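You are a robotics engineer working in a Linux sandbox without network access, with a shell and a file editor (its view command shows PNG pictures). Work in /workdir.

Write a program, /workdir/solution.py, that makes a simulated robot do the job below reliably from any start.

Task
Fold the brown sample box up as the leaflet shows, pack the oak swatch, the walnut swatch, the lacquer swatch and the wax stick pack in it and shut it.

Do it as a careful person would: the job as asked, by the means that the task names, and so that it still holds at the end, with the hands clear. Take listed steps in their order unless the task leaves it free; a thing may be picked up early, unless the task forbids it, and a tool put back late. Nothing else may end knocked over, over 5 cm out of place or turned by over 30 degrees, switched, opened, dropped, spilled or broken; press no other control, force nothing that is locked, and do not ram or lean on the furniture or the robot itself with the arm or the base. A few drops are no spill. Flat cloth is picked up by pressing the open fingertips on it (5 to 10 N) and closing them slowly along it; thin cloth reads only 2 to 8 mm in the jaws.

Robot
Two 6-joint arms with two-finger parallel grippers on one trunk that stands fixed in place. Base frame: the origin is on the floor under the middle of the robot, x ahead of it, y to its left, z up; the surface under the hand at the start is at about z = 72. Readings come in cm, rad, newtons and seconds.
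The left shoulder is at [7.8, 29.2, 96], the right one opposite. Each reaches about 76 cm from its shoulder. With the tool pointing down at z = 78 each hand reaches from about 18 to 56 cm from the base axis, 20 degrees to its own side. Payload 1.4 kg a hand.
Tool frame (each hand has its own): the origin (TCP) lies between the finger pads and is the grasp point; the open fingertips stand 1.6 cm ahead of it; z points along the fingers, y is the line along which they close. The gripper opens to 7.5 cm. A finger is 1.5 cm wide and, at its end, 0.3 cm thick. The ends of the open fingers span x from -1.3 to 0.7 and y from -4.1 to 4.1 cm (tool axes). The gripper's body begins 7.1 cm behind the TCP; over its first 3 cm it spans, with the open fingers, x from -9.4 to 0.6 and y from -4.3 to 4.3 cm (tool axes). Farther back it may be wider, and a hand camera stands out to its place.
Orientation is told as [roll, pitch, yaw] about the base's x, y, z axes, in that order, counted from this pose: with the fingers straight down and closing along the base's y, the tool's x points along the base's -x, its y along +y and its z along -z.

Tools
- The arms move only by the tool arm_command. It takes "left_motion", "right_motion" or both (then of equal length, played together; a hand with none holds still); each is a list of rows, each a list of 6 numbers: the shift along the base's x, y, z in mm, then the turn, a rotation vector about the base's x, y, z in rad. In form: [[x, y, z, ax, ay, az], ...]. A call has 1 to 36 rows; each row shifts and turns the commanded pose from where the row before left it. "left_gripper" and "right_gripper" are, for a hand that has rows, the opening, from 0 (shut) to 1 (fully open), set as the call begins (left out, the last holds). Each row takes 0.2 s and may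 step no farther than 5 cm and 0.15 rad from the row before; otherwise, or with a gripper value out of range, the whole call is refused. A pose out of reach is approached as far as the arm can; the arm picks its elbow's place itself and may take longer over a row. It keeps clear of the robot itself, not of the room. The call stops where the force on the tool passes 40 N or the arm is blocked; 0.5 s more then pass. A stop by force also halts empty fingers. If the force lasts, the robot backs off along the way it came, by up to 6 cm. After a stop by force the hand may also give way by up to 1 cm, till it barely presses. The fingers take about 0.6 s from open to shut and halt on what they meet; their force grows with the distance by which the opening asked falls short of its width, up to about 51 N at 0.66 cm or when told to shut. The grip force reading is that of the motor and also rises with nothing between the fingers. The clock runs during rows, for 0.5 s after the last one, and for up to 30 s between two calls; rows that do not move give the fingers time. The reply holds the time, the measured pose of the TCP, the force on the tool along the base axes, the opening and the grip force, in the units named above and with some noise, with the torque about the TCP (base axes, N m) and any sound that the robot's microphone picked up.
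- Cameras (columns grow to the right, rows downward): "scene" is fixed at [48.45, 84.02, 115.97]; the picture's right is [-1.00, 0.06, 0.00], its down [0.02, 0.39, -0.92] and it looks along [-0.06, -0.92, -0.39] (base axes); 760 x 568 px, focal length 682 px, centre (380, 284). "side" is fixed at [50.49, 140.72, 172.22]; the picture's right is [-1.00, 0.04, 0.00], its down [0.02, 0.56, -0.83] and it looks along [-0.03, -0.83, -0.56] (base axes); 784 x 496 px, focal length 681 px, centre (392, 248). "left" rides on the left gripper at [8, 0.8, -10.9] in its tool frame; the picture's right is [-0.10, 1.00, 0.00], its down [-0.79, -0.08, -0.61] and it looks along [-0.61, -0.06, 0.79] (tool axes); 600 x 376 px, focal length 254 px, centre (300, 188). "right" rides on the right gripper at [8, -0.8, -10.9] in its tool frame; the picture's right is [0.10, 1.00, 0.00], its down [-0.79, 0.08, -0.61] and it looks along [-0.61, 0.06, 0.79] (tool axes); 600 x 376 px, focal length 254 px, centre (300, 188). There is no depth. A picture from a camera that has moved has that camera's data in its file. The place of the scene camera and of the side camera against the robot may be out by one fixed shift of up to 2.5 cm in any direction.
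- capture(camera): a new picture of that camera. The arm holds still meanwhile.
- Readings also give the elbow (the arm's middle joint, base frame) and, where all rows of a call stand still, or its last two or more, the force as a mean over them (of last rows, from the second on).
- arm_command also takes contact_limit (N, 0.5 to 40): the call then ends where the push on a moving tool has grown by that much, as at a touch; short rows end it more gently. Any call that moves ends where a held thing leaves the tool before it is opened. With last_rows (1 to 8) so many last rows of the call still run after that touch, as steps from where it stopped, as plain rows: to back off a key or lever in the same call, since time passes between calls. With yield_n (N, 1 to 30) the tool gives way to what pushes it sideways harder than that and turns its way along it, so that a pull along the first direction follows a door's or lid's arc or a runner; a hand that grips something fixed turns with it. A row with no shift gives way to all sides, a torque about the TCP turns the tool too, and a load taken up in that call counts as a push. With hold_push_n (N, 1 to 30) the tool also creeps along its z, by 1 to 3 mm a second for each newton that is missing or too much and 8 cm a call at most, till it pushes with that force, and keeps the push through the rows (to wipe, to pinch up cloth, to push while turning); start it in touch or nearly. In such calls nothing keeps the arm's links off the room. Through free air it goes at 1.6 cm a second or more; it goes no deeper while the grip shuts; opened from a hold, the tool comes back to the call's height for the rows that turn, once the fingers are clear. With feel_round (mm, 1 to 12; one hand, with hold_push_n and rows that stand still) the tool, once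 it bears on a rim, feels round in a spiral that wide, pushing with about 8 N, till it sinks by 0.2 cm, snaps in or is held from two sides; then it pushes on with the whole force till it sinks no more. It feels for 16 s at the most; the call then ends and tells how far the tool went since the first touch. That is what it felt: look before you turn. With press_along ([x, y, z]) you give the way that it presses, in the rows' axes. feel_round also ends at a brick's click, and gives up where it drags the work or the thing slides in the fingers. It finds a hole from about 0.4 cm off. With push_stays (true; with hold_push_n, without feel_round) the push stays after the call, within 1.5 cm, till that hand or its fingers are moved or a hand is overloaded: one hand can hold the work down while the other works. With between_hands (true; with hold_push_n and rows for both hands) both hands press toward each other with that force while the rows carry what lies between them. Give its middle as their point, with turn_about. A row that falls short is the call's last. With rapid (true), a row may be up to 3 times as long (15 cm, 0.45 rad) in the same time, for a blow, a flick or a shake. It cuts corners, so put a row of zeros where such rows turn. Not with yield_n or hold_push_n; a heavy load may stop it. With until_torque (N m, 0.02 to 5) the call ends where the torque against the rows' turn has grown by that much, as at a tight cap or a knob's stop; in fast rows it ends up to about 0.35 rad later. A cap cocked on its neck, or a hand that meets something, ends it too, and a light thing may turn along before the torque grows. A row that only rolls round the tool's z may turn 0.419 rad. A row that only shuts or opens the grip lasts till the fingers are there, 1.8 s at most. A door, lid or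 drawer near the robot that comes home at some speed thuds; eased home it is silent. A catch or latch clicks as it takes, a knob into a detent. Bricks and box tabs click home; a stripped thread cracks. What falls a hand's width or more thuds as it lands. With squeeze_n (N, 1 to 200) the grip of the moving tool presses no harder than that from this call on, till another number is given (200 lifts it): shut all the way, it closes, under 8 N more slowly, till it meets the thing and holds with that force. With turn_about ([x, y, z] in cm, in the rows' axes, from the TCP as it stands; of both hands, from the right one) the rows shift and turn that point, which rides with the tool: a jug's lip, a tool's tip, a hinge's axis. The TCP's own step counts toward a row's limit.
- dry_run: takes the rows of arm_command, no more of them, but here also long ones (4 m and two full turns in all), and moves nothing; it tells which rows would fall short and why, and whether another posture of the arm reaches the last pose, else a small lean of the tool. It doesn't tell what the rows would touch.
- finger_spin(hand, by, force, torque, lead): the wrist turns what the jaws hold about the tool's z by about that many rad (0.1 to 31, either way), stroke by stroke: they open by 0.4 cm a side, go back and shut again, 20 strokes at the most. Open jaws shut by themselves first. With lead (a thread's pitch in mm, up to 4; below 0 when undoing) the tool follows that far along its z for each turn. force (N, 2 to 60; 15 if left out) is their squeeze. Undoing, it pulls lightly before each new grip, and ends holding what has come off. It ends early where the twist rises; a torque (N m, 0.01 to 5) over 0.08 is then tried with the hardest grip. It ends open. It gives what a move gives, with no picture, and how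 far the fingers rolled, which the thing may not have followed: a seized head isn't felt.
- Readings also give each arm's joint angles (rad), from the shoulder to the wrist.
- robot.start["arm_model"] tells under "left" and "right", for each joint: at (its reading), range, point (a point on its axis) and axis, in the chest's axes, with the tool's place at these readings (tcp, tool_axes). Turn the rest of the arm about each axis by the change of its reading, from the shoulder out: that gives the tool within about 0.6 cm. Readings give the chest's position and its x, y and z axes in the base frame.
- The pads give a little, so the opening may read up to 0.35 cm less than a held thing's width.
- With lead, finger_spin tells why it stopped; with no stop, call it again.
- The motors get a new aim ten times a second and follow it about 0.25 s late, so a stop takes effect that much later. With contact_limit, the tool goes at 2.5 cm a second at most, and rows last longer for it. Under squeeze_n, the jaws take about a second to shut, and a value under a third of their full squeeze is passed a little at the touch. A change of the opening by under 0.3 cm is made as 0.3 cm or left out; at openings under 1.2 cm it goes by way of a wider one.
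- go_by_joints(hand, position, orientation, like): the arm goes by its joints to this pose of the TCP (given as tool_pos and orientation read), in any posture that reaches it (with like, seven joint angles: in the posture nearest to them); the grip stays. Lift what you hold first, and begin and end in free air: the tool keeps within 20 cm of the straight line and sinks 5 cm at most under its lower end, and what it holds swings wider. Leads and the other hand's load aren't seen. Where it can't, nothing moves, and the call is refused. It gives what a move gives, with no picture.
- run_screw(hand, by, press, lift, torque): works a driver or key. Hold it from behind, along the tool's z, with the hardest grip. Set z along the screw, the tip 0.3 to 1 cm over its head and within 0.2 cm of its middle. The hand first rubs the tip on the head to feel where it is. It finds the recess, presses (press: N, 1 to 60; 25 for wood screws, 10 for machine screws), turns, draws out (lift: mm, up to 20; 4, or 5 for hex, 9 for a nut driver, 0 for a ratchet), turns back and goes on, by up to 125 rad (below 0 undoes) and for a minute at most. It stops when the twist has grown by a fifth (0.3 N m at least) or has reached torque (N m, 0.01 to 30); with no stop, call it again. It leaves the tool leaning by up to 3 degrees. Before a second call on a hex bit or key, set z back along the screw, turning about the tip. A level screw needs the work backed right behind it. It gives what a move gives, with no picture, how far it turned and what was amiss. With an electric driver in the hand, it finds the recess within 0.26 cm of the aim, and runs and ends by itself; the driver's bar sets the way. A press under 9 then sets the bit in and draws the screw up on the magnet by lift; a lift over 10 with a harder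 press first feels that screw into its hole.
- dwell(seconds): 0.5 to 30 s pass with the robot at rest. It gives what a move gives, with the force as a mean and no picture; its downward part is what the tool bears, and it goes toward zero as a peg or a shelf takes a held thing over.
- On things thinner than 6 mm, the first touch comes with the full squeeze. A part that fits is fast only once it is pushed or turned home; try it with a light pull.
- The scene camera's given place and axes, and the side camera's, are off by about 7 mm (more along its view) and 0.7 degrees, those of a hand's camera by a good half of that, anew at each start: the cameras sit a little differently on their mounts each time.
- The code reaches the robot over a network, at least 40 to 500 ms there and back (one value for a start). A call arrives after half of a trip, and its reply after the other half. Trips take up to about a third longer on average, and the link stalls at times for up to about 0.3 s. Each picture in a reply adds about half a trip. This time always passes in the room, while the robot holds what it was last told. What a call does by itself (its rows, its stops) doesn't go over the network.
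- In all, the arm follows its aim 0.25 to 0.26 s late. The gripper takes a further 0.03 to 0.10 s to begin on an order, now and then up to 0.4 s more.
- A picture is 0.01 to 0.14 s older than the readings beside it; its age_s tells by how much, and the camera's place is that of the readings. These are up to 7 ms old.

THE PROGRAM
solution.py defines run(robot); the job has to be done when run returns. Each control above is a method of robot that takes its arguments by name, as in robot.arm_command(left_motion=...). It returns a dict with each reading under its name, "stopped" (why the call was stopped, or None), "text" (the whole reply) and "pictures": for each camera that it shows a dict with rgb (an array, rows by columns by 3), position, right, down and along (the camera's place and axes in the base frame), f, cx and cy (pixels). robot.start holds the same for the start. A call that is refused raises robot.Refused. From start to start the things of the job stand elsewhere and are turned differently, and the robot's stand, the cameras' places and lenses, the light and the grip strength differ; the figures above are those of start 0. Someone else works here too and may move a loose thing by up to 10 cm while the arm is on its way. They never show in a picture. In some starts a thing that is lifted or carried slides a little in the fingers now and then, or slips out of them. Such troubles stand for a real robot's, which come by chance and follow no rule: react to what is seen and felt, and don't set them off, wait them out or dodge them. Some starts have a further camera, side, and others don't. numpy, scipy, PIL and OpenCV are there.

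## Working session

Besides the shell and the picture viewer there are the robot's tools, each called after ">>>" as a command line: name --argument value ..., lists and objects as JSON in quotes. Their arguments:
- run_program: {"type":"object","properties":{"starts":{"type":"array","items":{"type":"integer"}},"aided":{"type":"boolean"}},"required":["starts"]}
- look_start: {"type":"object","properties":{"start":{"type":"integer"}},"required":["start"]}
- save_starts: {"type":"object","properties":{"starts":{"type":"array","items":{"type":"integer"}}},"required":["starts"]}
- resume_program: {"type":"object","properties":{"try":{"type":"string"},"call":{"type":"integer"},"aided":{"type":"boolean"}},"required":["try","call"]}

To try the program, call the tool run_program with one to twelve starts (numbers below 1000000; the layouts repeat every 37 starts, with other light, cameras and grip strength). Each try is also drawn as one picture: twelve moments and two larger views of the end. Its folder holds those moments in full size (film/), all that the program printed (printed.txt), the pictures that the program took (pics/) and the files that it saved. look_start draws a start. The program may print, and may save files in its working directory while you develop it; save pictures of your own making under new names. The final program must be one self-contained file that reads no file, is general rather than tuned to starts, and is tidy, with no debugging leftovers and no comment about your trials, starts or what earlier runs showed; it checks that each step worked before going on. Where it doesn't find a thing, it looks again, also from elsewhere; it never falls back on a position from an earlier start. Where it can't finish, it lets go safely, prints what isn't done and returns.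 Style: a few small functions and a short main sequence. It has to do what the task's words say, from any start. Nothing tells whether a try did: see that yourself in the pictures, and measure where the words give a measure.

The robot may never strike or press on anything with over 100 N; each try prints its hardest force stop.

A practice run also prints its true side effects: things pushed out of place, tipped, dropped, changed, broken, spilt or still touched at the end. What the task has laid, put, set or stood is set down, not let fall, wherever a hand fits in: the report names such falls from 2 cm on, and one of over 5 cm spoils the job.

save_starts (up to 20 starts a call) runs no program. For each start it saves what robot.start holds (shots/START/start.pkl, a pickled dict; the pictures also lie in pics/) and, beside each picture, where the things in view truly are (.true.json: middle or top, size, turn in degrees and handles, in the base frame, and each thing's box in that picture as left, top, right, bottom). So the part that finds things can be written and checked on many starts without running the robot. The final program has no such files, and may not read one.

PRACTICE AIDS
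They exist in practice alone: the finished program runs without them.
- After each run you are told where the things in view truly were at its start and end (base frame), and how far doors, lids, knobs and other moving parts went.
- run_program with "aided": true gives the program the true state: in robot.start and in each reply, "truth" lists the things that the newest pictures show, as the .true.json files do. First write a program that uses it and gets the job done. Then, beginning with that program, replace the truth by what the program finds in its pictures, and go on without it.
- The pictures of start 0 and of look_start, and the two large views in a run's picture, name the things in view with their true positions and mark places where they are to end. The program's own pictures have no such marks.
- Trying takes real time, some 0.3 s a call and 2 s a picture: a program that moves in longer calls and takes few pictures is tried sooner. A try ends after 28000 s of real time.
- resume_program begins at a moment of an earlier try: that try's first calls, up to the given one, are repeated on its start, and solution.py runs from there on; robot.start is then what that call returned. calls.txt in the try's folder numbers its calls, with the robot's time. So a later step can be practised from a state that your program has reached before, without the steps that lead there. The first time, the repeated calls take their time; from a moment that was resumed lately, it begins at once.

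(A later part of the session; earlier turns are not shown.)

```bash
cd /workdir && wc -l src/*.py dev/*.py
```

```text
    88 src/a_base.py
   148 src/b_model.py
   175 src/c_view.py
   202 src/c_wfind.py
   113 src/d_kin.py
   257 src/e_cell.py
    74 src/e_survey.py
   417 src/f_fold.py
    93 src/g_lid.py
   194 src/h_items.py
    24 dev/common.py
    16 dev/dbg.py
    10 dev/e1.py
    29 dev/e10.py
    47 dev/e11.py
    30 dev/e2.py
    13 dev/e3.py
    10 dev/e4.py
    22 dev/e5.py
    36 dev/e6.py
    32 dev/e7.py
    36 dev/e8.py
    47 dev/e9.py
    20 dev/evl.py
    16 dev/evl2.py
    46 dev/fake.py
    58 dev/feas.py
    81 dev/hooks.py
    32 dev/kin.py
    13 dev/lag.py
    60 dev/lib0.py
    82 dev/lib1.py
    18 dev/lib2.py
    15 dev/looks.py
    32 dev/map.py
    31 dev/map2.py
    24 dev/map3.py
    13 dev/mktables.py
    14 dev/mont.py
    51 dev/outl.py
    15 dev/pin.py
    17 dev/surv.py
    22 dev/surv2.py
    17 dev/top.py
    13 dev/top2.py
    12 dev/x1.py
     5 dev/x10.py
    13 dev/x11.py
     6 dev/x12.py
    28 dev/x2.py
    68 dev/x3.py
     6 dev/x4.py
     3 dev/x5.py
     9 dev/x6.py
     5 dev/x7.py
    16 dev/x8.py
    13 dev/x9.py
  2987 total
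```

```bash
cd /workdir && cat src/a_base.py src/b_model.py src/d_kin.py
```

```text
import re
from contextlib import contextmanager, suppress
from copy import copy
from functools import cached_property, lru_cache, partial
from itertools import product

import cv2
import numpy as np
from scipy.ndimage import distance_transform_edt, gaussian_filter1d, map_coordinates
from scipy.optimize import minimize
from scipy.spatial.distance import cdist
from scipy.spatial.transform import Rotation

HANDS = ("left", "right")
DOWN = np.diag([-1.0, 1.0, -1.0])
X, Y, Z = np.eye(3)
TIP = 1.6
CARD = 0.3
TABLE = 72.0


def vec(*values):
    return np.array(values, float)


def unit(v):
    return v / np.maximum(np.linalg.norm(v, axis=-1, keepdims=True), 1e-9)


def rot(v):
    angle = float(np.sqrt(v[0] ** 2 + v[1] ** 2 + v[2] ** 2))
    if angle < 1e-12:
        return np.eye(3)
    k = np.array([[0, -v[2], v[1]], [v[2], 0, -v[0]], [-v[1], v[0], 0]]) / angle
    return np.eye(3) + np.sin(angle) * k + (1 - np.cos(angle)) * k @ k


def rotvec(matrix):
    return Rotation.from_matrix(matrix).as_rotvec()


def turn_z(degrees):
    return rot([0, 0, np.radians(degrees)])


def heading(degrees):
    return vec(np.cos(np.radians(degrees)), np.sin(np.radians(degrees)), 0)


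def bearing(v):
    return np.degrees(np.arctan2(v[1], v[0]))


def wrap(degrees, period=360):
    return (degrees + period / 2) % period - period / 2


def ramp(values, none, full):
    return np.clip((values - none) / (full - none), 0, 1)


def tool_axes(back, camera):
    """The tool's axes when its body lies toward `back` of the fingertips and its camera toward `camera`."""
    z = -unit(back)
    x = unit(camera - (camera @ z) * z)
    return np.array([x, np.cross(z, x), z]).T


def leaning(toward, degrees):
    return np.cos(np.radians(degrees)) * Z + np.sin(np.radians(degrees)) * toward


class Failed(Exception):
    """A step did not work."""


class Slipped(Failed):
    """What the fingers held has left them."""


class Lost(Failed):
    """A thing is not seen where it should be."""


class Moved(Failed):
    """An item was found in a new place."""


# ---- The box: panels in the flat blank's frame (cm; x to its right, y to the lid) ----

def mirrored(half):
    return half + [(-x, y) for x, y in half[::-1]]


def make_panels():
    """name: (parent, point on the hinge, outward direction, outline)."""
    panels = {
        "floor": (None, (0, 0), (0, 1), mirrored([(8.65, -7.66), (8.65, 7.66)])),
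        "front": ("floor", (0, -7.66), (0, -1), mirrored([(8.75, -12.36), (8.75, -7.66)])),
        "top": ("front", (0, -12.36), (0, -1), mirrored([(8.35, -13.04), (8.35, -12.36)])),
        "inner": ("top", (0, -13.04), (0, -1), mirrored([
            (3.0, -17.55), (3.15, -17.85), (6.3, -17.85), (6.45, -17.55), (8.02, -17.55), (8.35, -13.04)])),
        "back": ("floor", (0, 7.66), (0, 1), mirrored([(8.5, 7.66), (8.5, 12.38)])),
        "lid": ("back", (0, 12.38), (0, 1), mirrored([(8.15, 12.38), (8.15, 26.65)])),
        "tuck": ("lid", (0, 26.65), (0, 1), mirrored([(7.75, 26.65), (6.55, 30.6)]))}
    for tag, s in (("R", 1), ("L", -1)):
        for name, parent, point, out, outline in (
                ("side", "floor", (8.65, 0), (1, 0), [(8.65, -7.33), (13.35, -7.33), (13.35, 7.33), (8.65, 7.33)]),
                ("fear", "side" + tag, (11, -7.33), (0, -1),
                 [(8.95, -13.3), (12.05, -13.3), (13.17, -11.4), (13.17, -7.33), (8.95, -7.33)]),
                ("bear", "side" + tag, (11, 7.33), (0, 1),
                 [(8.95, 7.33), (13.17, 7.33), (13.17, 10.85), (12.05, 12.75), (8.95, 12.75)]),
                ("wing", "lid", (8.15, 19.5), (1, 0),
                 [(8.15, 13.0), (9.15, 13.3), (10.1, 14.05), (11.1, 15.35), (12.08, 17.05), (12.08, 24.5), (8.15, 25.95)])):
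            panels[name + tag] = (parent, (s * point[0], point[1]), (s * out[0], out[1]),
                                  [(s * x, y) for x, y in outline][::s])
    return {name: (parent, vec(*point, CARD / 2), vec(*out, 0), np.array(outline, float))
            for name, (parent, point, out, outline) in panels.items()}


PANELS = make_panels()
NAMES = list(PANELS)
HINGES = [name for name in NAMES[1:] if name != "top"]
SLOTS = [np.array([(s * 2.9, -7.28), (s * 2.9, -6.76), (s * 6.6, -6.76), (s * 6.6, -7.28)][::s]) for s in (1, -1)]


def panel_frames(angles):
    """Each panel's turn and shift in the box frame, for hinge angles in degrees.

    The inner wall's angle is shared between the two creases of the wall's top.
    """
    frames = {"floor": (np.eye(3), np.zeros(3))}
    angles = {**angles, "top": angles["inner"] / 2, "inner": angles["inner"] / 2}
    for name in NAMES[1:]:
        parent, point, out, _ = PANELS[name]
        turn, shift = frames[parent]
        fold = rot(vec(out[1], -out[0], 0) * np.radians(angles[name]))
        frames[name] = (turn @ fold, shift + turn @ (point - fold @ point))
    return frames


def inside(outline, points):
    x, y = points[..., 0, None], points[..., 1, None]
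    a, b = outline, np.roll(outline, -1, 0)
    rise = np.where(a[:, 1] == b[:, 1], 1e-9, b[:, 1] - a[:, 1])
    crossed = ((a[:, 1] > y) != (b[:, 1] > y)) & (x < a[:, 0] + (y - a[:, 1]) * (b[:, 0] - a[:, 0]) / rise)
    return crossed.sum(-1) % 2 == 1


def make_rim():
    """Points along all panel edges: panel, place, outward normal, and whether the edge is a cut."""
    rim = []
    loops = [(i, PANELS[name][3]) for i, name in enumerate(NAMES)] + [(0, slot) for slot in SLOTS]
    for index, outline in loops:
        for a, b in zip(outline, np.roll(outline, -1, 0)):
            length = np.linalg.norm(b - a)
            if length < 0.9:
                continue
            normal = vec(b[1] - a[1], a[0] - b[0]) / length
            for t in np.linspace(0.35 / length, 1 - 0.35 / length, int(length * 2)):
                point = a + t * (b - a)
                joined = any(inside(p[3], point + 0.05 * normal) for i, p in enumerate(PANELS.values()) if i != index)
                rim.append((index, *point, CARD / 2, *normal, 0, not joined))
    rim = np.array(rim)
    return rim[:, 0].astype(int), rim[:, 1:4], rim[:, 4:7], rim[:, 7] > 0


RIM_PANEL, RIM_POINT, RIM_NORMAL, RIM_CUT = make_rim()


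def make_grid():
    """Points all over each panel."""
    grid = np.mgrid[-13.3:13.4:0.7, -17.8:30.6:0.7, CARD / 2:CARD].reshape(3, -1).T
    return {name: np.r_[grid[inside(PANELS[name][3], grid)], RIM_POINT[RIM_PANEL == i]] for i, name in enumerate(NAMES)}


GRID = make_grid()


def card_points(angles, without=()):
    frames = panel_frames(angles)
    return np.concatenate([GRID[name] @ frames[name][0].T + frames[name][1] for name in NAMES if name not in without])


def card_depths(frames, eye, points):
    """For each panel, where the rays from the eye through the points meet it (1 is at the point)."""
    depths = np.full((len(NAMES), len(points)), np.inf)
    for i, name in enumerate(NAMES):
        turn, shift = frames[name]
        start, ray = (eye - shift) @ turn, (points - eye) @ turn
        face = CARD if start[2] > CARD / 2 else 0.0
        t = (face - start[2]) / np.where(ray[:, 2] == 0, 1e-9, ray[:, 2])
        spot = start + t[:, None] * ray
        hit = (t > 0) & inside(PANELS[name][3], spot)
        if i == 0:
            hit &= ~(inside(SLOTS[0], spot) | inside(SLOTS[1], spot))
        depths[i, hit] = t[hit]
    return depths


def visible_edges(angles, eye):
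    """Places where, seen from the eye, the card borders on the background or shows its flutes before other card.

    Returns the panels, the points, the edges' directions, directions that lead off the card, and which are flutes.
    """
    frames = panel_frames(angles)
    turns = np.array([frames[name][0] for name in NAMES])[RIM_PANEL]
    shifts = np.array([frames[name][1] for name in NAMES])[RIM_PANEL]
    middle = np.einsum("nij,nj->ni", turns, RIM_POINT) + shifts
    out, up = np.einsum("nij,nj->ni", turns, RIM_NORMAL), turns[:, :, 2]
    along, view, reach = np.cross(up, out), unit(eye - middle), np.linalg.norm(eye - middle, axis=1)
    across = unit(np.cross(along, view))
    across *= np.sign((across * out).sum(1))[:, None]
    cut = RIM_CUT * CARD * (view * out).sum(1) / reach
    outer = middle + CARD / 2 * np.where(RIM_CUT[:, None], up * (np.sign((up * across).sum(1)) * np.where(cut > 0.004, 0.4, 1))[:, None], across)
    own = RIM_PANEL[None] == np.arange(len(NAMES))[:, None]
    shown = np.where(own, np.inf, card_depths(frames, eye, middle - across * 0.1)).min(0) > 1 - 0.25 / reach
    behind = np.where(own & (RIM_PANEL > 0), np.inf, card_depths(frames, eye, outer + across * 0.2)).min(0)
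    rim = shown & np.isinf(behind) & ((cut > 0.004) | (np.abs((view * up).sum(1)) > 0.1))
    flutes = shown & (np.abs(RIM_NORMAL[:, 0]) > 0.5) & (behind > 1) & (cut > np.where(np.isinf(behind), 0.009, 0.004))
    both = np.r_[np.flatnonzero(rim), np.flatnonzero(flutes)]
    return RIM_PANEL[both], np.r_[outer[rim], middle[flutes]], along[both], across[both], np.arange(len(both)) >= rim.sum()


def carried_by(hinge):
    """Which panels turn with a hinge."""
    moved = {hinge}
    for name in NAMES:
        if PANELS[name][0] in moved:
            moved.add(name)
    return np.array([name in moved for name in NAMES])


CARRIED = {hinge: carried_by(hinge) for hinge in HINGES}


# ---- The arms' shape and kinematics; tips and axes may be single poses or arrays of them ----

JOINTS = [0, 1, 3, 4, 5, 6]
STIFFNESS = vec(80, 80, 80, 10, 10, 10)
FINGER = np.array([(0, 0.6, 0.25), (1.6, 1.3, 0.5), (3, 2.5, 0.8), (4.7, 4, 1.5), (6.5, 7.3, 2.4), (8, 9.4, 2.55),
                   (10.5, 9.4, 2.55)])


@lru_cache(200)
def hand_points(width):
    """Points on the outside of the hand, in the tool's axes from the middle between the fingertips."""
    points = [(x, side * (width / 2 + thickness), -behind) for behind, flare, thickness in FINGER
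              for x in np.linspace(-flare, 0.6, 2 + int(behind / 2)) for side in (1, -1)]
    points += [(x, y, z) for x in (-9.4, -4.4, 0.6) for y in (-4.3, 0, 4.3) for z in (-8.7, -11.7)]
    points += [2.8 * heading(turn) + vec(-4.45, 0, z) for turn in range(0, 360, 60) for z in (-14, -18, -22)]
    points += [(x, y, z) for x in (4, 7.8, 10.3) for y in (-1.8, 1.8) for z in (-12.3, -15)]
    return np.array(points)


def hand_meets(pose, width, points, margin=0.3):
    """Whether the hand, short of its very tips, meets the table or any of the points."""
    own = hand_points(width)
    if (own[own[:, 2] < -2] @ pose[1][2]).min() + pose[0][2] < margin:
        return True
    x, y, z = ((points - pose[0]) @ pose[1]).T
    y, behind = np.abs(y), -z
    flare, thickness = (np.interp(behind, FINGER[:, 0], FINGER[:, i]) + margin for i in (1, 2))
    finger = (np.abs(behind - 5.5) < 5.5) & (x > -flare) & (x < 0.6 + margin) & (y > width / 2 - margin) & (y < width / 2 + thickness)
    palm = (np.abs(behind - 10.2) < 1.5 + margin) & (np.abs(x + 4.4) < 5 + margin) & (y < 4.3 + margin)
    wrist = (np.abs(behind - 20) < 9) & (np.hypot(x + 4.45, y) < 3 + margin)
    camera = (np.abs(behind - 13.6) < 1.4 + margin) & (np.abs(x - 5) < 5.3 + margin) & (y < 1.8 + margin)
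    return (finger | palm | wrist | camera).any()


def gap(balls, others):
    """The least distance between two sets of balls (rows of x, y, z, radius)."""
    return (cdist(balls[:, :3], others[:, :3]) - balls[:, 3:] - others[:, 3]).min()


def trunk_gap(tip, axes, width):
    """How far the hand stays from the place, round the trunk's crossbar, that the arms refuse to enter."""
    x, z = (axes[..., i, :] @ hand_points(width).T + tip[..., i, None] for i in (0, 2))
    return np.maximum(x - 16.3, np.abs(z - 84) - 5.1).min(-1)


class Kinematics:
    def __init__(self, start, hand):
        model, chest = start["arm_model"][hand], vec(*start["chest position"])
        self.zero = np.array(model["at"])[JOINTS]
        self.limits = np.array(model["range"])[JOINTS]
        self.points = np.array(model["point"])[JOINTS] + chest
        self.axes = unit(np.array(model["axis"])[JOINTS])
        self.tool = np.array(model["tool_axes"]).T
        self.tip = vec(*model["tcp"]) + chest + TIP * self.tool[:, 2]
        tip, axes, _, points = self.forward(np.zeros(6))
        wrist = vec(points[5, 0], *points[4, 1:])
        self.wrist = (wrist - tip) @ axes
        self.links = np.diff([*points[:4], wrist], axis=0)[:, ::2]
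        self.mirror = vec(1, np.sign(self.axes[0, 2]), 1)

    def forward(self, joints):
        """The fingertip's place, the tool's axes, the Jacobian there, and points on the joints."""
        turn, shift, points, axes = np.eye(3), np.zeros(3), [], []
        for point, axis, change in zip(self.points, self.axes, joints - self.zero):
            points.append(turn @ point + shift)
            axes.append(turn @ axis)
            own = rot(axis * change)
            turn, shift = turn @ own, shift + turn @ (point - own @ point)
        tip, points, axes = turn @ self.tip + shift, np.array(points), np.array(axes)
        return tip, turn @ self.tool, np.r_[np.cross(axes, tip - points).T, axes.T], points

    def inverse(self, tip, axes):
        shoulder, upper, fore, last = self.links
        wrist = (tip + axes @ self.wrist - self.points[0]) * self.mirror
        swing = np.arctan2(wrist[..., 1], wrist[..., 0])
        cos, sin = np.cos(swing), np.sin(swing)
        (x0, x1, x2), (z0, z1, z2) = ((cos * v[..., 0] + sin * v[..., 1], cos * v[..., 1] - sin * v[..., 0], v[..., 2])
                                      for v in (axes[..., 0] * self.mirror, axes[..., 2] * self.mirror))
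        pitch, bend = np.arctan2(-z0, -z2) + np.pi, np.arccos(np.clip(z1, -1, 1))
        ahead, up = np.sin(pitch), np.cos(pitch)
        roll = np.arctan2(x1 * np.sin(bend) - z1 * (x0 * ahead + x2 * up), x0 * up - x2 * ahead)
        out = np.hypot(wrist[..., 0], wrist[..., 1]) - shoulder[0] - last[1] * ahead
        high = wrist[..., 2] - shoulder[1] - last[1] * up
        a, b = upper[1], np.hypot(*fore)
        knee = np.arccos(np.clip((out ** 2 + high ** 2 - a ** 2 - b ** 2) / (2 * a * b), -1, 1))
        lift = np.arctan2(out, high) - np.arctan2(b * np.sin(knee), a + b * np.cos(knee))
        elbow = knee - np.arctan2(*fore)
        return np.stack([swing, lift, elbow, pitch - lift - elbow, bend, roll], -1)

    def spare(self, tip, axes, width):
        """How far (rad) a pose lies within the joints' ranges; below 0 if it is out of reach."""
        joints, (low, high) = self.inverse(tip, axes), self.limits.T
        return np.min([np.minimum(joints - low, high - joints).min(-1), (joints[..., 2] - 0.55) / 4,
                       trunk_gap(tip, axes, width) / 15], 0)

    def shape(self, tip, axes, width):
        """Balls that cover the hand, the wrist and the forearm."""
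        _, _, jacobian, points = self.forward(self.inverse(tip, axes))
        hand = hand_points(width) @ axes.T + tip
        links = [*np.linspace(points[2], points[3], 7), points[4], points[4] - 2.5 * jacobian[3:, 4]]
        return np.r_[np.c_[hand, np.zeros(len(hand))], np.c_[links, np.full(len(links), 3.7)]]

    def pushing(self, tip, axes, force, lever=(0, 0, 0)):
        """The pose to command so that the soft joints push with this force (N), or as much of it as they bear."""
        joints = self.inverse(tip, axes)
        at, turned, jacobian, _ = self.forward(joints)
        torque = (jacobian[:3].T @ force + jacobian[3:].T @ np.cross(lever, force)) / 100
        pushed, bent, _, _ = self.forward(joints + torque / STIFFNESS)
        excess = max(np.linalg.norm(pushed - at) / 11, np.linalg.norm(rotvec(bent @ turned.T)) / 0.34, 1)
        pushed, bent, _, _ = self.forward(joints + torque / STIFFNESS / excess)
        return tip + pushed - at, bent @ turned.T @ axes
```

```bash
cd /workdir && cat src/e_cell.py src/e_survey.py
```

```text
# ---- The robot; poses are (fingertip, tool axes) in the box frame, whose z is 0 on the table ----

def stacked(path):
    return np.array([pose[0] for pose in path]), np.array([pose[1] for pose in path])


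class Hand:
    def __init__(self, cell, name):
        self.cell, self.name = cell, name
        self.arm = Kinematics(cell.reply, name)
        self.offset, self.twist, self.lead = np.zeros(3), np.eye(3), np.zeros(3)
        self.command = self.read()
        tip, axes = self.command
        self.mount = camera_mount([cell.reply["pictures"][name]], (tip - TIP * axes[:, 2], axes))

    def reading(self, key):
        return np.array(self.cell.reply[f"{self.name}_{key}"])

    @property
    def width(self):
        return float(self.reading("gripper_width"))

    @property
    def force(self):
        return self.reading("contact_force") @ self.cell.turn

    def read(self):
        axes = Rotation.from_euler("xyz", self.reading("orientation")).as_matrix() @ DOWN
        return self.reading("tool_pos") + TIP * axes[:, 2], axes

    def to_box(self, pose):
        return (pose[0] + self.offset - self.cell.origin) @ self.cell.turn, self.cell.turn.T @ self.twist @ pose[1]

    def to_base(self, pose):
        return pose[0] @ self.cell.turn.T + self.cell.origin - self.offset, self.twist.T @ self.cell.turn @ pose[1]

    @property
    def pose(self):
        return self.to_box(self.read())

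    @property
    def aim(self):
        tip, axes = self.to_box(self.command)
        return tip - self.lead, axes

    def finger(self, toward):
        """Where the inner edge of the fingertip on that side is."""
        tip, axes = self.pose
        return tip + axes[:, 1] * np.sign(axes[:, 1] @ toward) * self.width / 2

    def toward_shoulder(self, spot):
        return unit(((self.arm.points[0] - self.cell.origin) @ self.cell.turn - spot) * vec(1, 1, 0))

    def obstructed(self, tips, axes, width):
        """At which of these poses (base frame) the hand meets something that stands on the table."""
        points = tips[:, None] + hand_points(width) @ axes.transpose(0, 2, 1) + self.offset
        return self.cell.table.meets(points).any(1) & (tips[:, 2] + self.offset[2] > TABLE - 0.5)

    def follows(self, path, width=7.5):
        """How many of these poses, from the first on, the arm can take with a little to spare."""
        tips, axes = self.to_base(stacked(path))
        count = int(np.cumprod(self.arm.spare(tips, axes, width + 0.6) > self.cell.margin).sum())
        return count and int(np.cumprod(~self.obstructed(tips[:count], axes[:count], width)).sum())

    def reaches(self, path, width=7.5):
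        return self.follows(path, width) == len(path)

    def room(self, path, width):
        """The room that the arm takes along these poses."""
        return np.concatenate([self.arm.shape(*self.to_base(pose), width) for pose in path])

    def pushing(self, pose, force, lever=(0, 0, 0)):
        turn = self.cell.turn
        return self.to_box(self.arm.pushing(*self.to_base(pose), turn @ force, turn @ vec(*lever)))

    def rows(self, path, step, turn):
        """For each pose, the rows that lead to it."""
        rows, (tip, axes) = [], self.command
        for pose in path:
            new_tip, new_axes = self.to_base((pose[0] + self.lead, pose[1]))
            shift = new_tip - tip - TIP * (new_axes[:, 2] - axes[:, 2])
            spin = rotvec(new_axes @ axes.T)
            count = int(max(1, np.ceil(np.linalg.norm(shift) / step), np.ceil(np.linalg.norm(spin) / turn)))
            rows.append([np.r_[10 * shift, spin] / count] * count)
            tip, axes = new_tip, new_axes
        return rows

    def follow(self, rows):
        tip, axes = self.command
        for row in rows:
            turned = rot(row[3:]) @ axes
            tip, axes = tip + row[:3] / 10 + TIP * (turned[:, 2] - axes[:, 2]), turned
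        self.command = tip, axes

    def move(self, path, width=None, **options):
        self.cell.move({self: path}, {} if width is None else {self: width}, **options)

    def trim(self, within=0.15):
        """In free air, bring the hand to where it is aimed, by leading the soft joints."""
        pose = self.aim
        for _ in range(4):
            miss = pose[0] - self.pose[0]
            if np.linalg.norm(miss) < within:
                break
            self.lead = np.clip(self.lead + miss, -1.5, 1.5)
            self.move([pose])
        note("  trim", self.cell.robot.n, self.lead, (pose[0] - self.pose[0]), np.degrees(rotvec(pose[1] @ self.pose[1].T)).round(1))  # dev

    def arc(self, start, goal, rise):
        """Poses (base frame) that lead evenly in the joints from one pose to another, rising on the way."""
        low, high = self.arm.limits.T
        corners = [np.clip(self.arm.inverse(tip + lift * Z, axes), low + 0.06 * (lift > 0), high - 0.06 * (lift > 0))
                   for (tip, axes), lift in ((start, 0), (start, rise), (goal, rise), (goal, 0))]
        return [self.arm.forward(joints)[:2] for a, b in zip(corners, corners[1:])
                for joints in np.linspace(a, b, int(np.ceil(np.abs(b - a).max() / 0.1 - 0.01)) + 1)[1:]] + [goal]

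    def hazards(self, path, width, card, other, load):
        """At how many of these poses (base frame) the arm comes too near to anything."""
        tips, axes = stacked(path)
        count = self.obstructed(tips, axes, width).sum() + (trunk_gap(tips, axes, width) < 0).sum()
        for pose in path:
            tip, own = self.to_box(pose)
            count += hand_meets((tip + own[:, 2], own), width, card, 1.0) or tip[2] < 3
            count += gap(self.arm.shape(*pose, width), other) < 2.5
            count += load and ((np.linalg.norm((card - tip)[:, :2], axis=1) < 4.5) & (card[:, 2] > tip[2] - 1.8)).any()
        return count

    def travel(self, pose, width=None, load=False):
        """Go through free air to a pose."""
        cell, wide = self.cell, round(max(self.width, width or 0), 1)
        if self.arm.spare(*self.to_base(pose), self.width if width is None else width) < -0.02:
            raise Failed(f"the {self.name} hand cannot reach {np.round(pose[0])}")
        other = cell.other(self)
        card, other = card_points(cell.angles), other.arm.shape(*other.read(), round(other.width, 1))
        path = min((self.arc(self.command, self.to_base(pose), rise) for rise in (0, 4, 9, 15, 22)),
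                   key=lambda path: 100 * self.hazards(path, wide, card, other, load) + len(path))
        note("  hazards", self.name, self.hazards(path, wide, card, other, load)) if self.hazards(path, wide, card, other, load) else 0  # dev
        self.lead = np.zeros(3)
        self.move([self.to_box(pose) for pose in path], width, step=2.5 if load else 4.5, turn=0.1 if load else 0.145, carrying=load)
        tip, axes = self.read()
        if np.linalg.norm(tip - self.command[0]) > 2.5 or np.linalg.norm(rotvec(axes @ self.command[1].T)) > 0.12:
            note("resync", self.name, tip - self.command[0])  # dev
            self.command = tip, axes

    def back_off(self, distance, width=None):
        """Draw the fingers back along themselves, without any push."""
        tip, axes = self.pose
        with suppress(Failed):
            self.move([(tip, axes), (tip - distance * axes[:, 2], axes)], width)

    def park(self):
        tip = vec(27, 33 if self.name == "left" else -33, 98)
        if np.linalg.norm(self.command[0] - tip) > 3:
            self.travel(self.to_box((tip, DOWN)))

    def view(self):
        """A picture of the hand's camera, placed in the box frame."""
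        view = View(self.cell.robot.capture(camera=self.name)["pictures"][self.name], self)
        tip, axes = self.pose
        view.eye, view.axes, view.reading = tip + axes @ (self.mount[0] - TIP * Z), axes @ self.mount[1], self.read()
        return view

    def seen_pose(self, view):
        axes = view.axes @ self.mount[1].T
        return view.eye - axes @ (self.mount[0] - TIP * Z), axes

    def errors(self, view):
        """The offset and the twist of the arm's readings, from a view that was fitted to the box."""
        tip, axes = self.seen_pose(view)
        return self.cell.in_base(tip) - view.reading[0], self.cell.turn @ axes @ view.reading[1].T

    def look(self, slid=0.0, **unsure):
        """Measure where the hand is against the box, and the hinges named (each with how unsure it is, in degrees).

        slid tells how far (cm) the box may have slid.
        """
        cell, view, (tip, axes), angles = self.cell, self.view(), self.pose, dict(self.cell.angles)
        before = dict(cell.angles), view.eye, view.axes  # dev
        share = fit_close(view, angles, tip, slid, unsure)
        if share < (0.3 if cell.just_surveyed else 0.55):
            looked(self, view, before, slid, unsure, share)  # dev
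            raise Lost("the box is not where it should be")
        cell.angles, cell.just_surveyed = angles, False
        (seen, seen_axes), blame = self.seen_pose(view), slid ** 2 / (slid ** 2 + 0.3 ** 2)
        anchor = cell.origin + cell.turn @ tip
        cell.turn = cell.turn @ rot(-blame * rotvec(seen_axes @ axes.T)[2] * Z)
        cell.origin = anchor - cell.turn @ (tip + blame * (seen - tip) * vec(1, 1, 0))
        self.offset, self.twist = self.errors(view)
        drift = 0.1 * (cell.left.offset + cell.right.offset) * vec(1, 1, 0)
        cell.origin, cell.left.offset, cell.right.offset = cell.origin - drift, cell.left.offset - drift, cell.right.offset - drift
        looked(self, view, before, slid, unsure, share)  # dev


class Cell:
    def __init__(self, robot):
        self.robot, self.reply = robot, robot.start
        self.origin, self.turn = vec(40, 0, TABLE), np.eye(3)
        self.angles, self.margin, self.clicks = dict.fromkeys(HINGES, 0.0), 0.04, 0
        self.table, self.items, self.packed, self.just_surveyed = Table(), {}, {}, False
        self.left, self.right = Hand(self, "left"), Hand(self, "right")

    @property
    def yaw(self):
        return np.degrees(np.arctan2(self.turn[1, 0], self.turn[0, 0]))

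    def wait(self, seconds):
        self.reply = self.robot.dwell(seconds=seconds)

    def in_base(self, points):
        return points @ self.turn.T + self.origin

    def item(self, name):
        """Where an item lies on the table, in the box frame."""
        spot, yaw = self.items[name]
        return (spot - self.origin) @ self.turn, yaw - self.yaw

    def note_item(self, name, place):
        """Note where an item lies on the table (box frame), or with None that it does not."""
        self.items.pop(name, None)
        if place:
            self.items[name] = self.in_base(place[0] * vec(1, 1, 0)), place[1] + self.yaw
        self.table.lay_out([spot for spot, _ in self.items.values()])

    def other(self, hand):
        return self.left if hand is self.right else self.right

    def play(self, rows, count, options):
        """Run the hands' rows. Returns None, or else the row at which they stopped and why."""
        for start in range(0, count, 36):
            part = {hand: (own + [np.zeros(6)] * count)[start:min(start + 36, count)] for hand, own in rows.items()}
            self.reply = self.robot.arm_command(**{hand.name + "_motion": [row.tolist() for row in own]
                                                   for hand, own in part.items()}, **options)
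            self.clicks += self.reply["text"].count("click")
            why = self.reply["stopped"]
            for hand in (self.left, self.right):
                hand.follow(part.get(hand, ()))
                if why or hand.name + " hand out of reach" in self.reply["text"]:
                    hand.command = hand.read()
            if why or "out of reach" in self.reply["text"]:
                row = re.search(r"row (\d+)", why or "")
                return start + (int(row[1]) if row else count), why or "a pose was out of reach"

    def move(self, paths, widths, step=2.5, turn=0.12, settle=0, carrying=False, **options):
        """Move the hands through their poses; the widths are in cm. Unless carrying, card may leave the fingers."""
        options.update({hand.name + "_gripper": min(max(width / 7.5, 0), 1) for hand, width in widths.items()})
        idle = {hand: [hand.aim] for hand in (self.left, self.right) if hand not in paths}
        for _ in range(5):
            legs = {hand: hand.rows(path, step, turn) for hand, path in paths.items()}
            rows = {hand: sum(own, []) for hand, own in legs.items()}
            stop = self.play(rows, max(map(len, rows.values())) + settle, options)
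            if not stop:
                return
            if carrying or "left the tool" not in stop[1]:
                break
            paths = {**idle, **{hand: path[min(np.searchsorted(np.cumsum([*map(len, legs[hand])]), stop[0]), len(path) - 1):]
                                for hand, path in paths.items()}}
        raise (Slipped if "left the tool" in stop[1] else Failed)(stop[1])
# ---- Looking over the whole table ----

LOOKOUTS = {"right": ((31, -30, 145), (32, -16, 200)), "left": ((31, 28, 190), (33, 12, 165))}


def overview(cell, rounds):
    """Pictures from high up, with each hand at its lookouts, and of the fixed camera; all in the box frame."""
    views = []
    for k in rounds:
        for hand in (cell.left, cell.right):
            x, y, turn = LOOKOUTS[hand.name][k]
            hand.travel(hand.to_box((vec(x, y, TABLE + 30), tool_axes(leaning(heading(turn), 8), heading(turn)))), 7.5)
        views += [cell.left.view(), cell.right.view()]
    return views + [View(cell.robot.capture(camera="scene")["pictures"]["scene"]).enter(cell.origin, cell.turn)]


def locate_box(cell, views, reach, swing, unsure=()):
    """Find the box within this reach and turn of where it was. Returns the views that show it, fitted to it."""
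    spot, yaw, views = find_box(views, cell.angles, reach, np.arange(-swing, swing, 5), unsure)
    cell.origin, cell.turn, cell.just_surveyed = cell.in_base(spot), cell.turn @ turn_z(yaw), True
    for name in unsure:
        scan_hinge(views, cell.angles, name, 35)
    for view in views:
        fit_view(view, cell.angles, np.zeros(3), vec(1, 1, 1, 1, 1, 1), {}, (4, 3))
    note("located", cell.robot.n, len(views), cell.origin[:2], cell.yaw, box_error(cell), angs(cell.angles))  # dev
    return views


def locate_items(cell, views):
    for name in ITEMS:
        if name not in cell.packed:
            cell.note_item(name, find_item(views, cell.angles, name, np.zeros(3), 65))
    note("items", *[f"{name[:3]} {fmt(spot[:2].round(1))}" for name, (spot, _) in cell.items.items()])  # dev


def survey(cell):
    """Find the box and the items, and map the table round them."""
    views = locate_box(cell, overview(cell, (0, 1)), 45, 180)
    for view in views:
        if view.hand:
            view.hand.twist = view.hand.errors(view)[1]
    locate_items(cell, views)
    covered = [card_points(cell.angles)] + [plane(cell.item(name)[0], 3, 0.7).reshape(-1, 3) for name in cell.items]
    cell.table.measure(views, cell.origin, cell.turn, np.concatenate(covered))
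    cell.note_item(None, None)


def let_go_safely(cell):
    """Open both hands and draw them back from whatever they touch."""
    for hand in (cell.left, cell.right):
        if hand.pose[0][2] < 22:
            with suppress(Failed):
                hand.move([hand.pose], min(hand.width + 2.5, 7.5), step=1.5, settle=2, squeeze_n=200)
            hand.back_off(6)


def recover(cell, *unsure):
    """After a mishap: let go, and find the box, these hinges and the items anew."""
    let_go_safely(cell)
    locate_items(cell, locate_box(cell, overview(cell, (0, 1)), 20, 50, unsure))


def persist(cell, step, *args, unsure=(), tries=4):
    """Do a step; after a mishap look anew and do it again."""
    for left in reversed(range(tries)):
        try:
            return step(cell, *args)
        except Failed as reason:
            note("!!! FAILED", cell.robot.n, step.__name__, *map(str, args), str(reason))  # dev
            if not left:
                raise
            recover(cell, *unsure)
```

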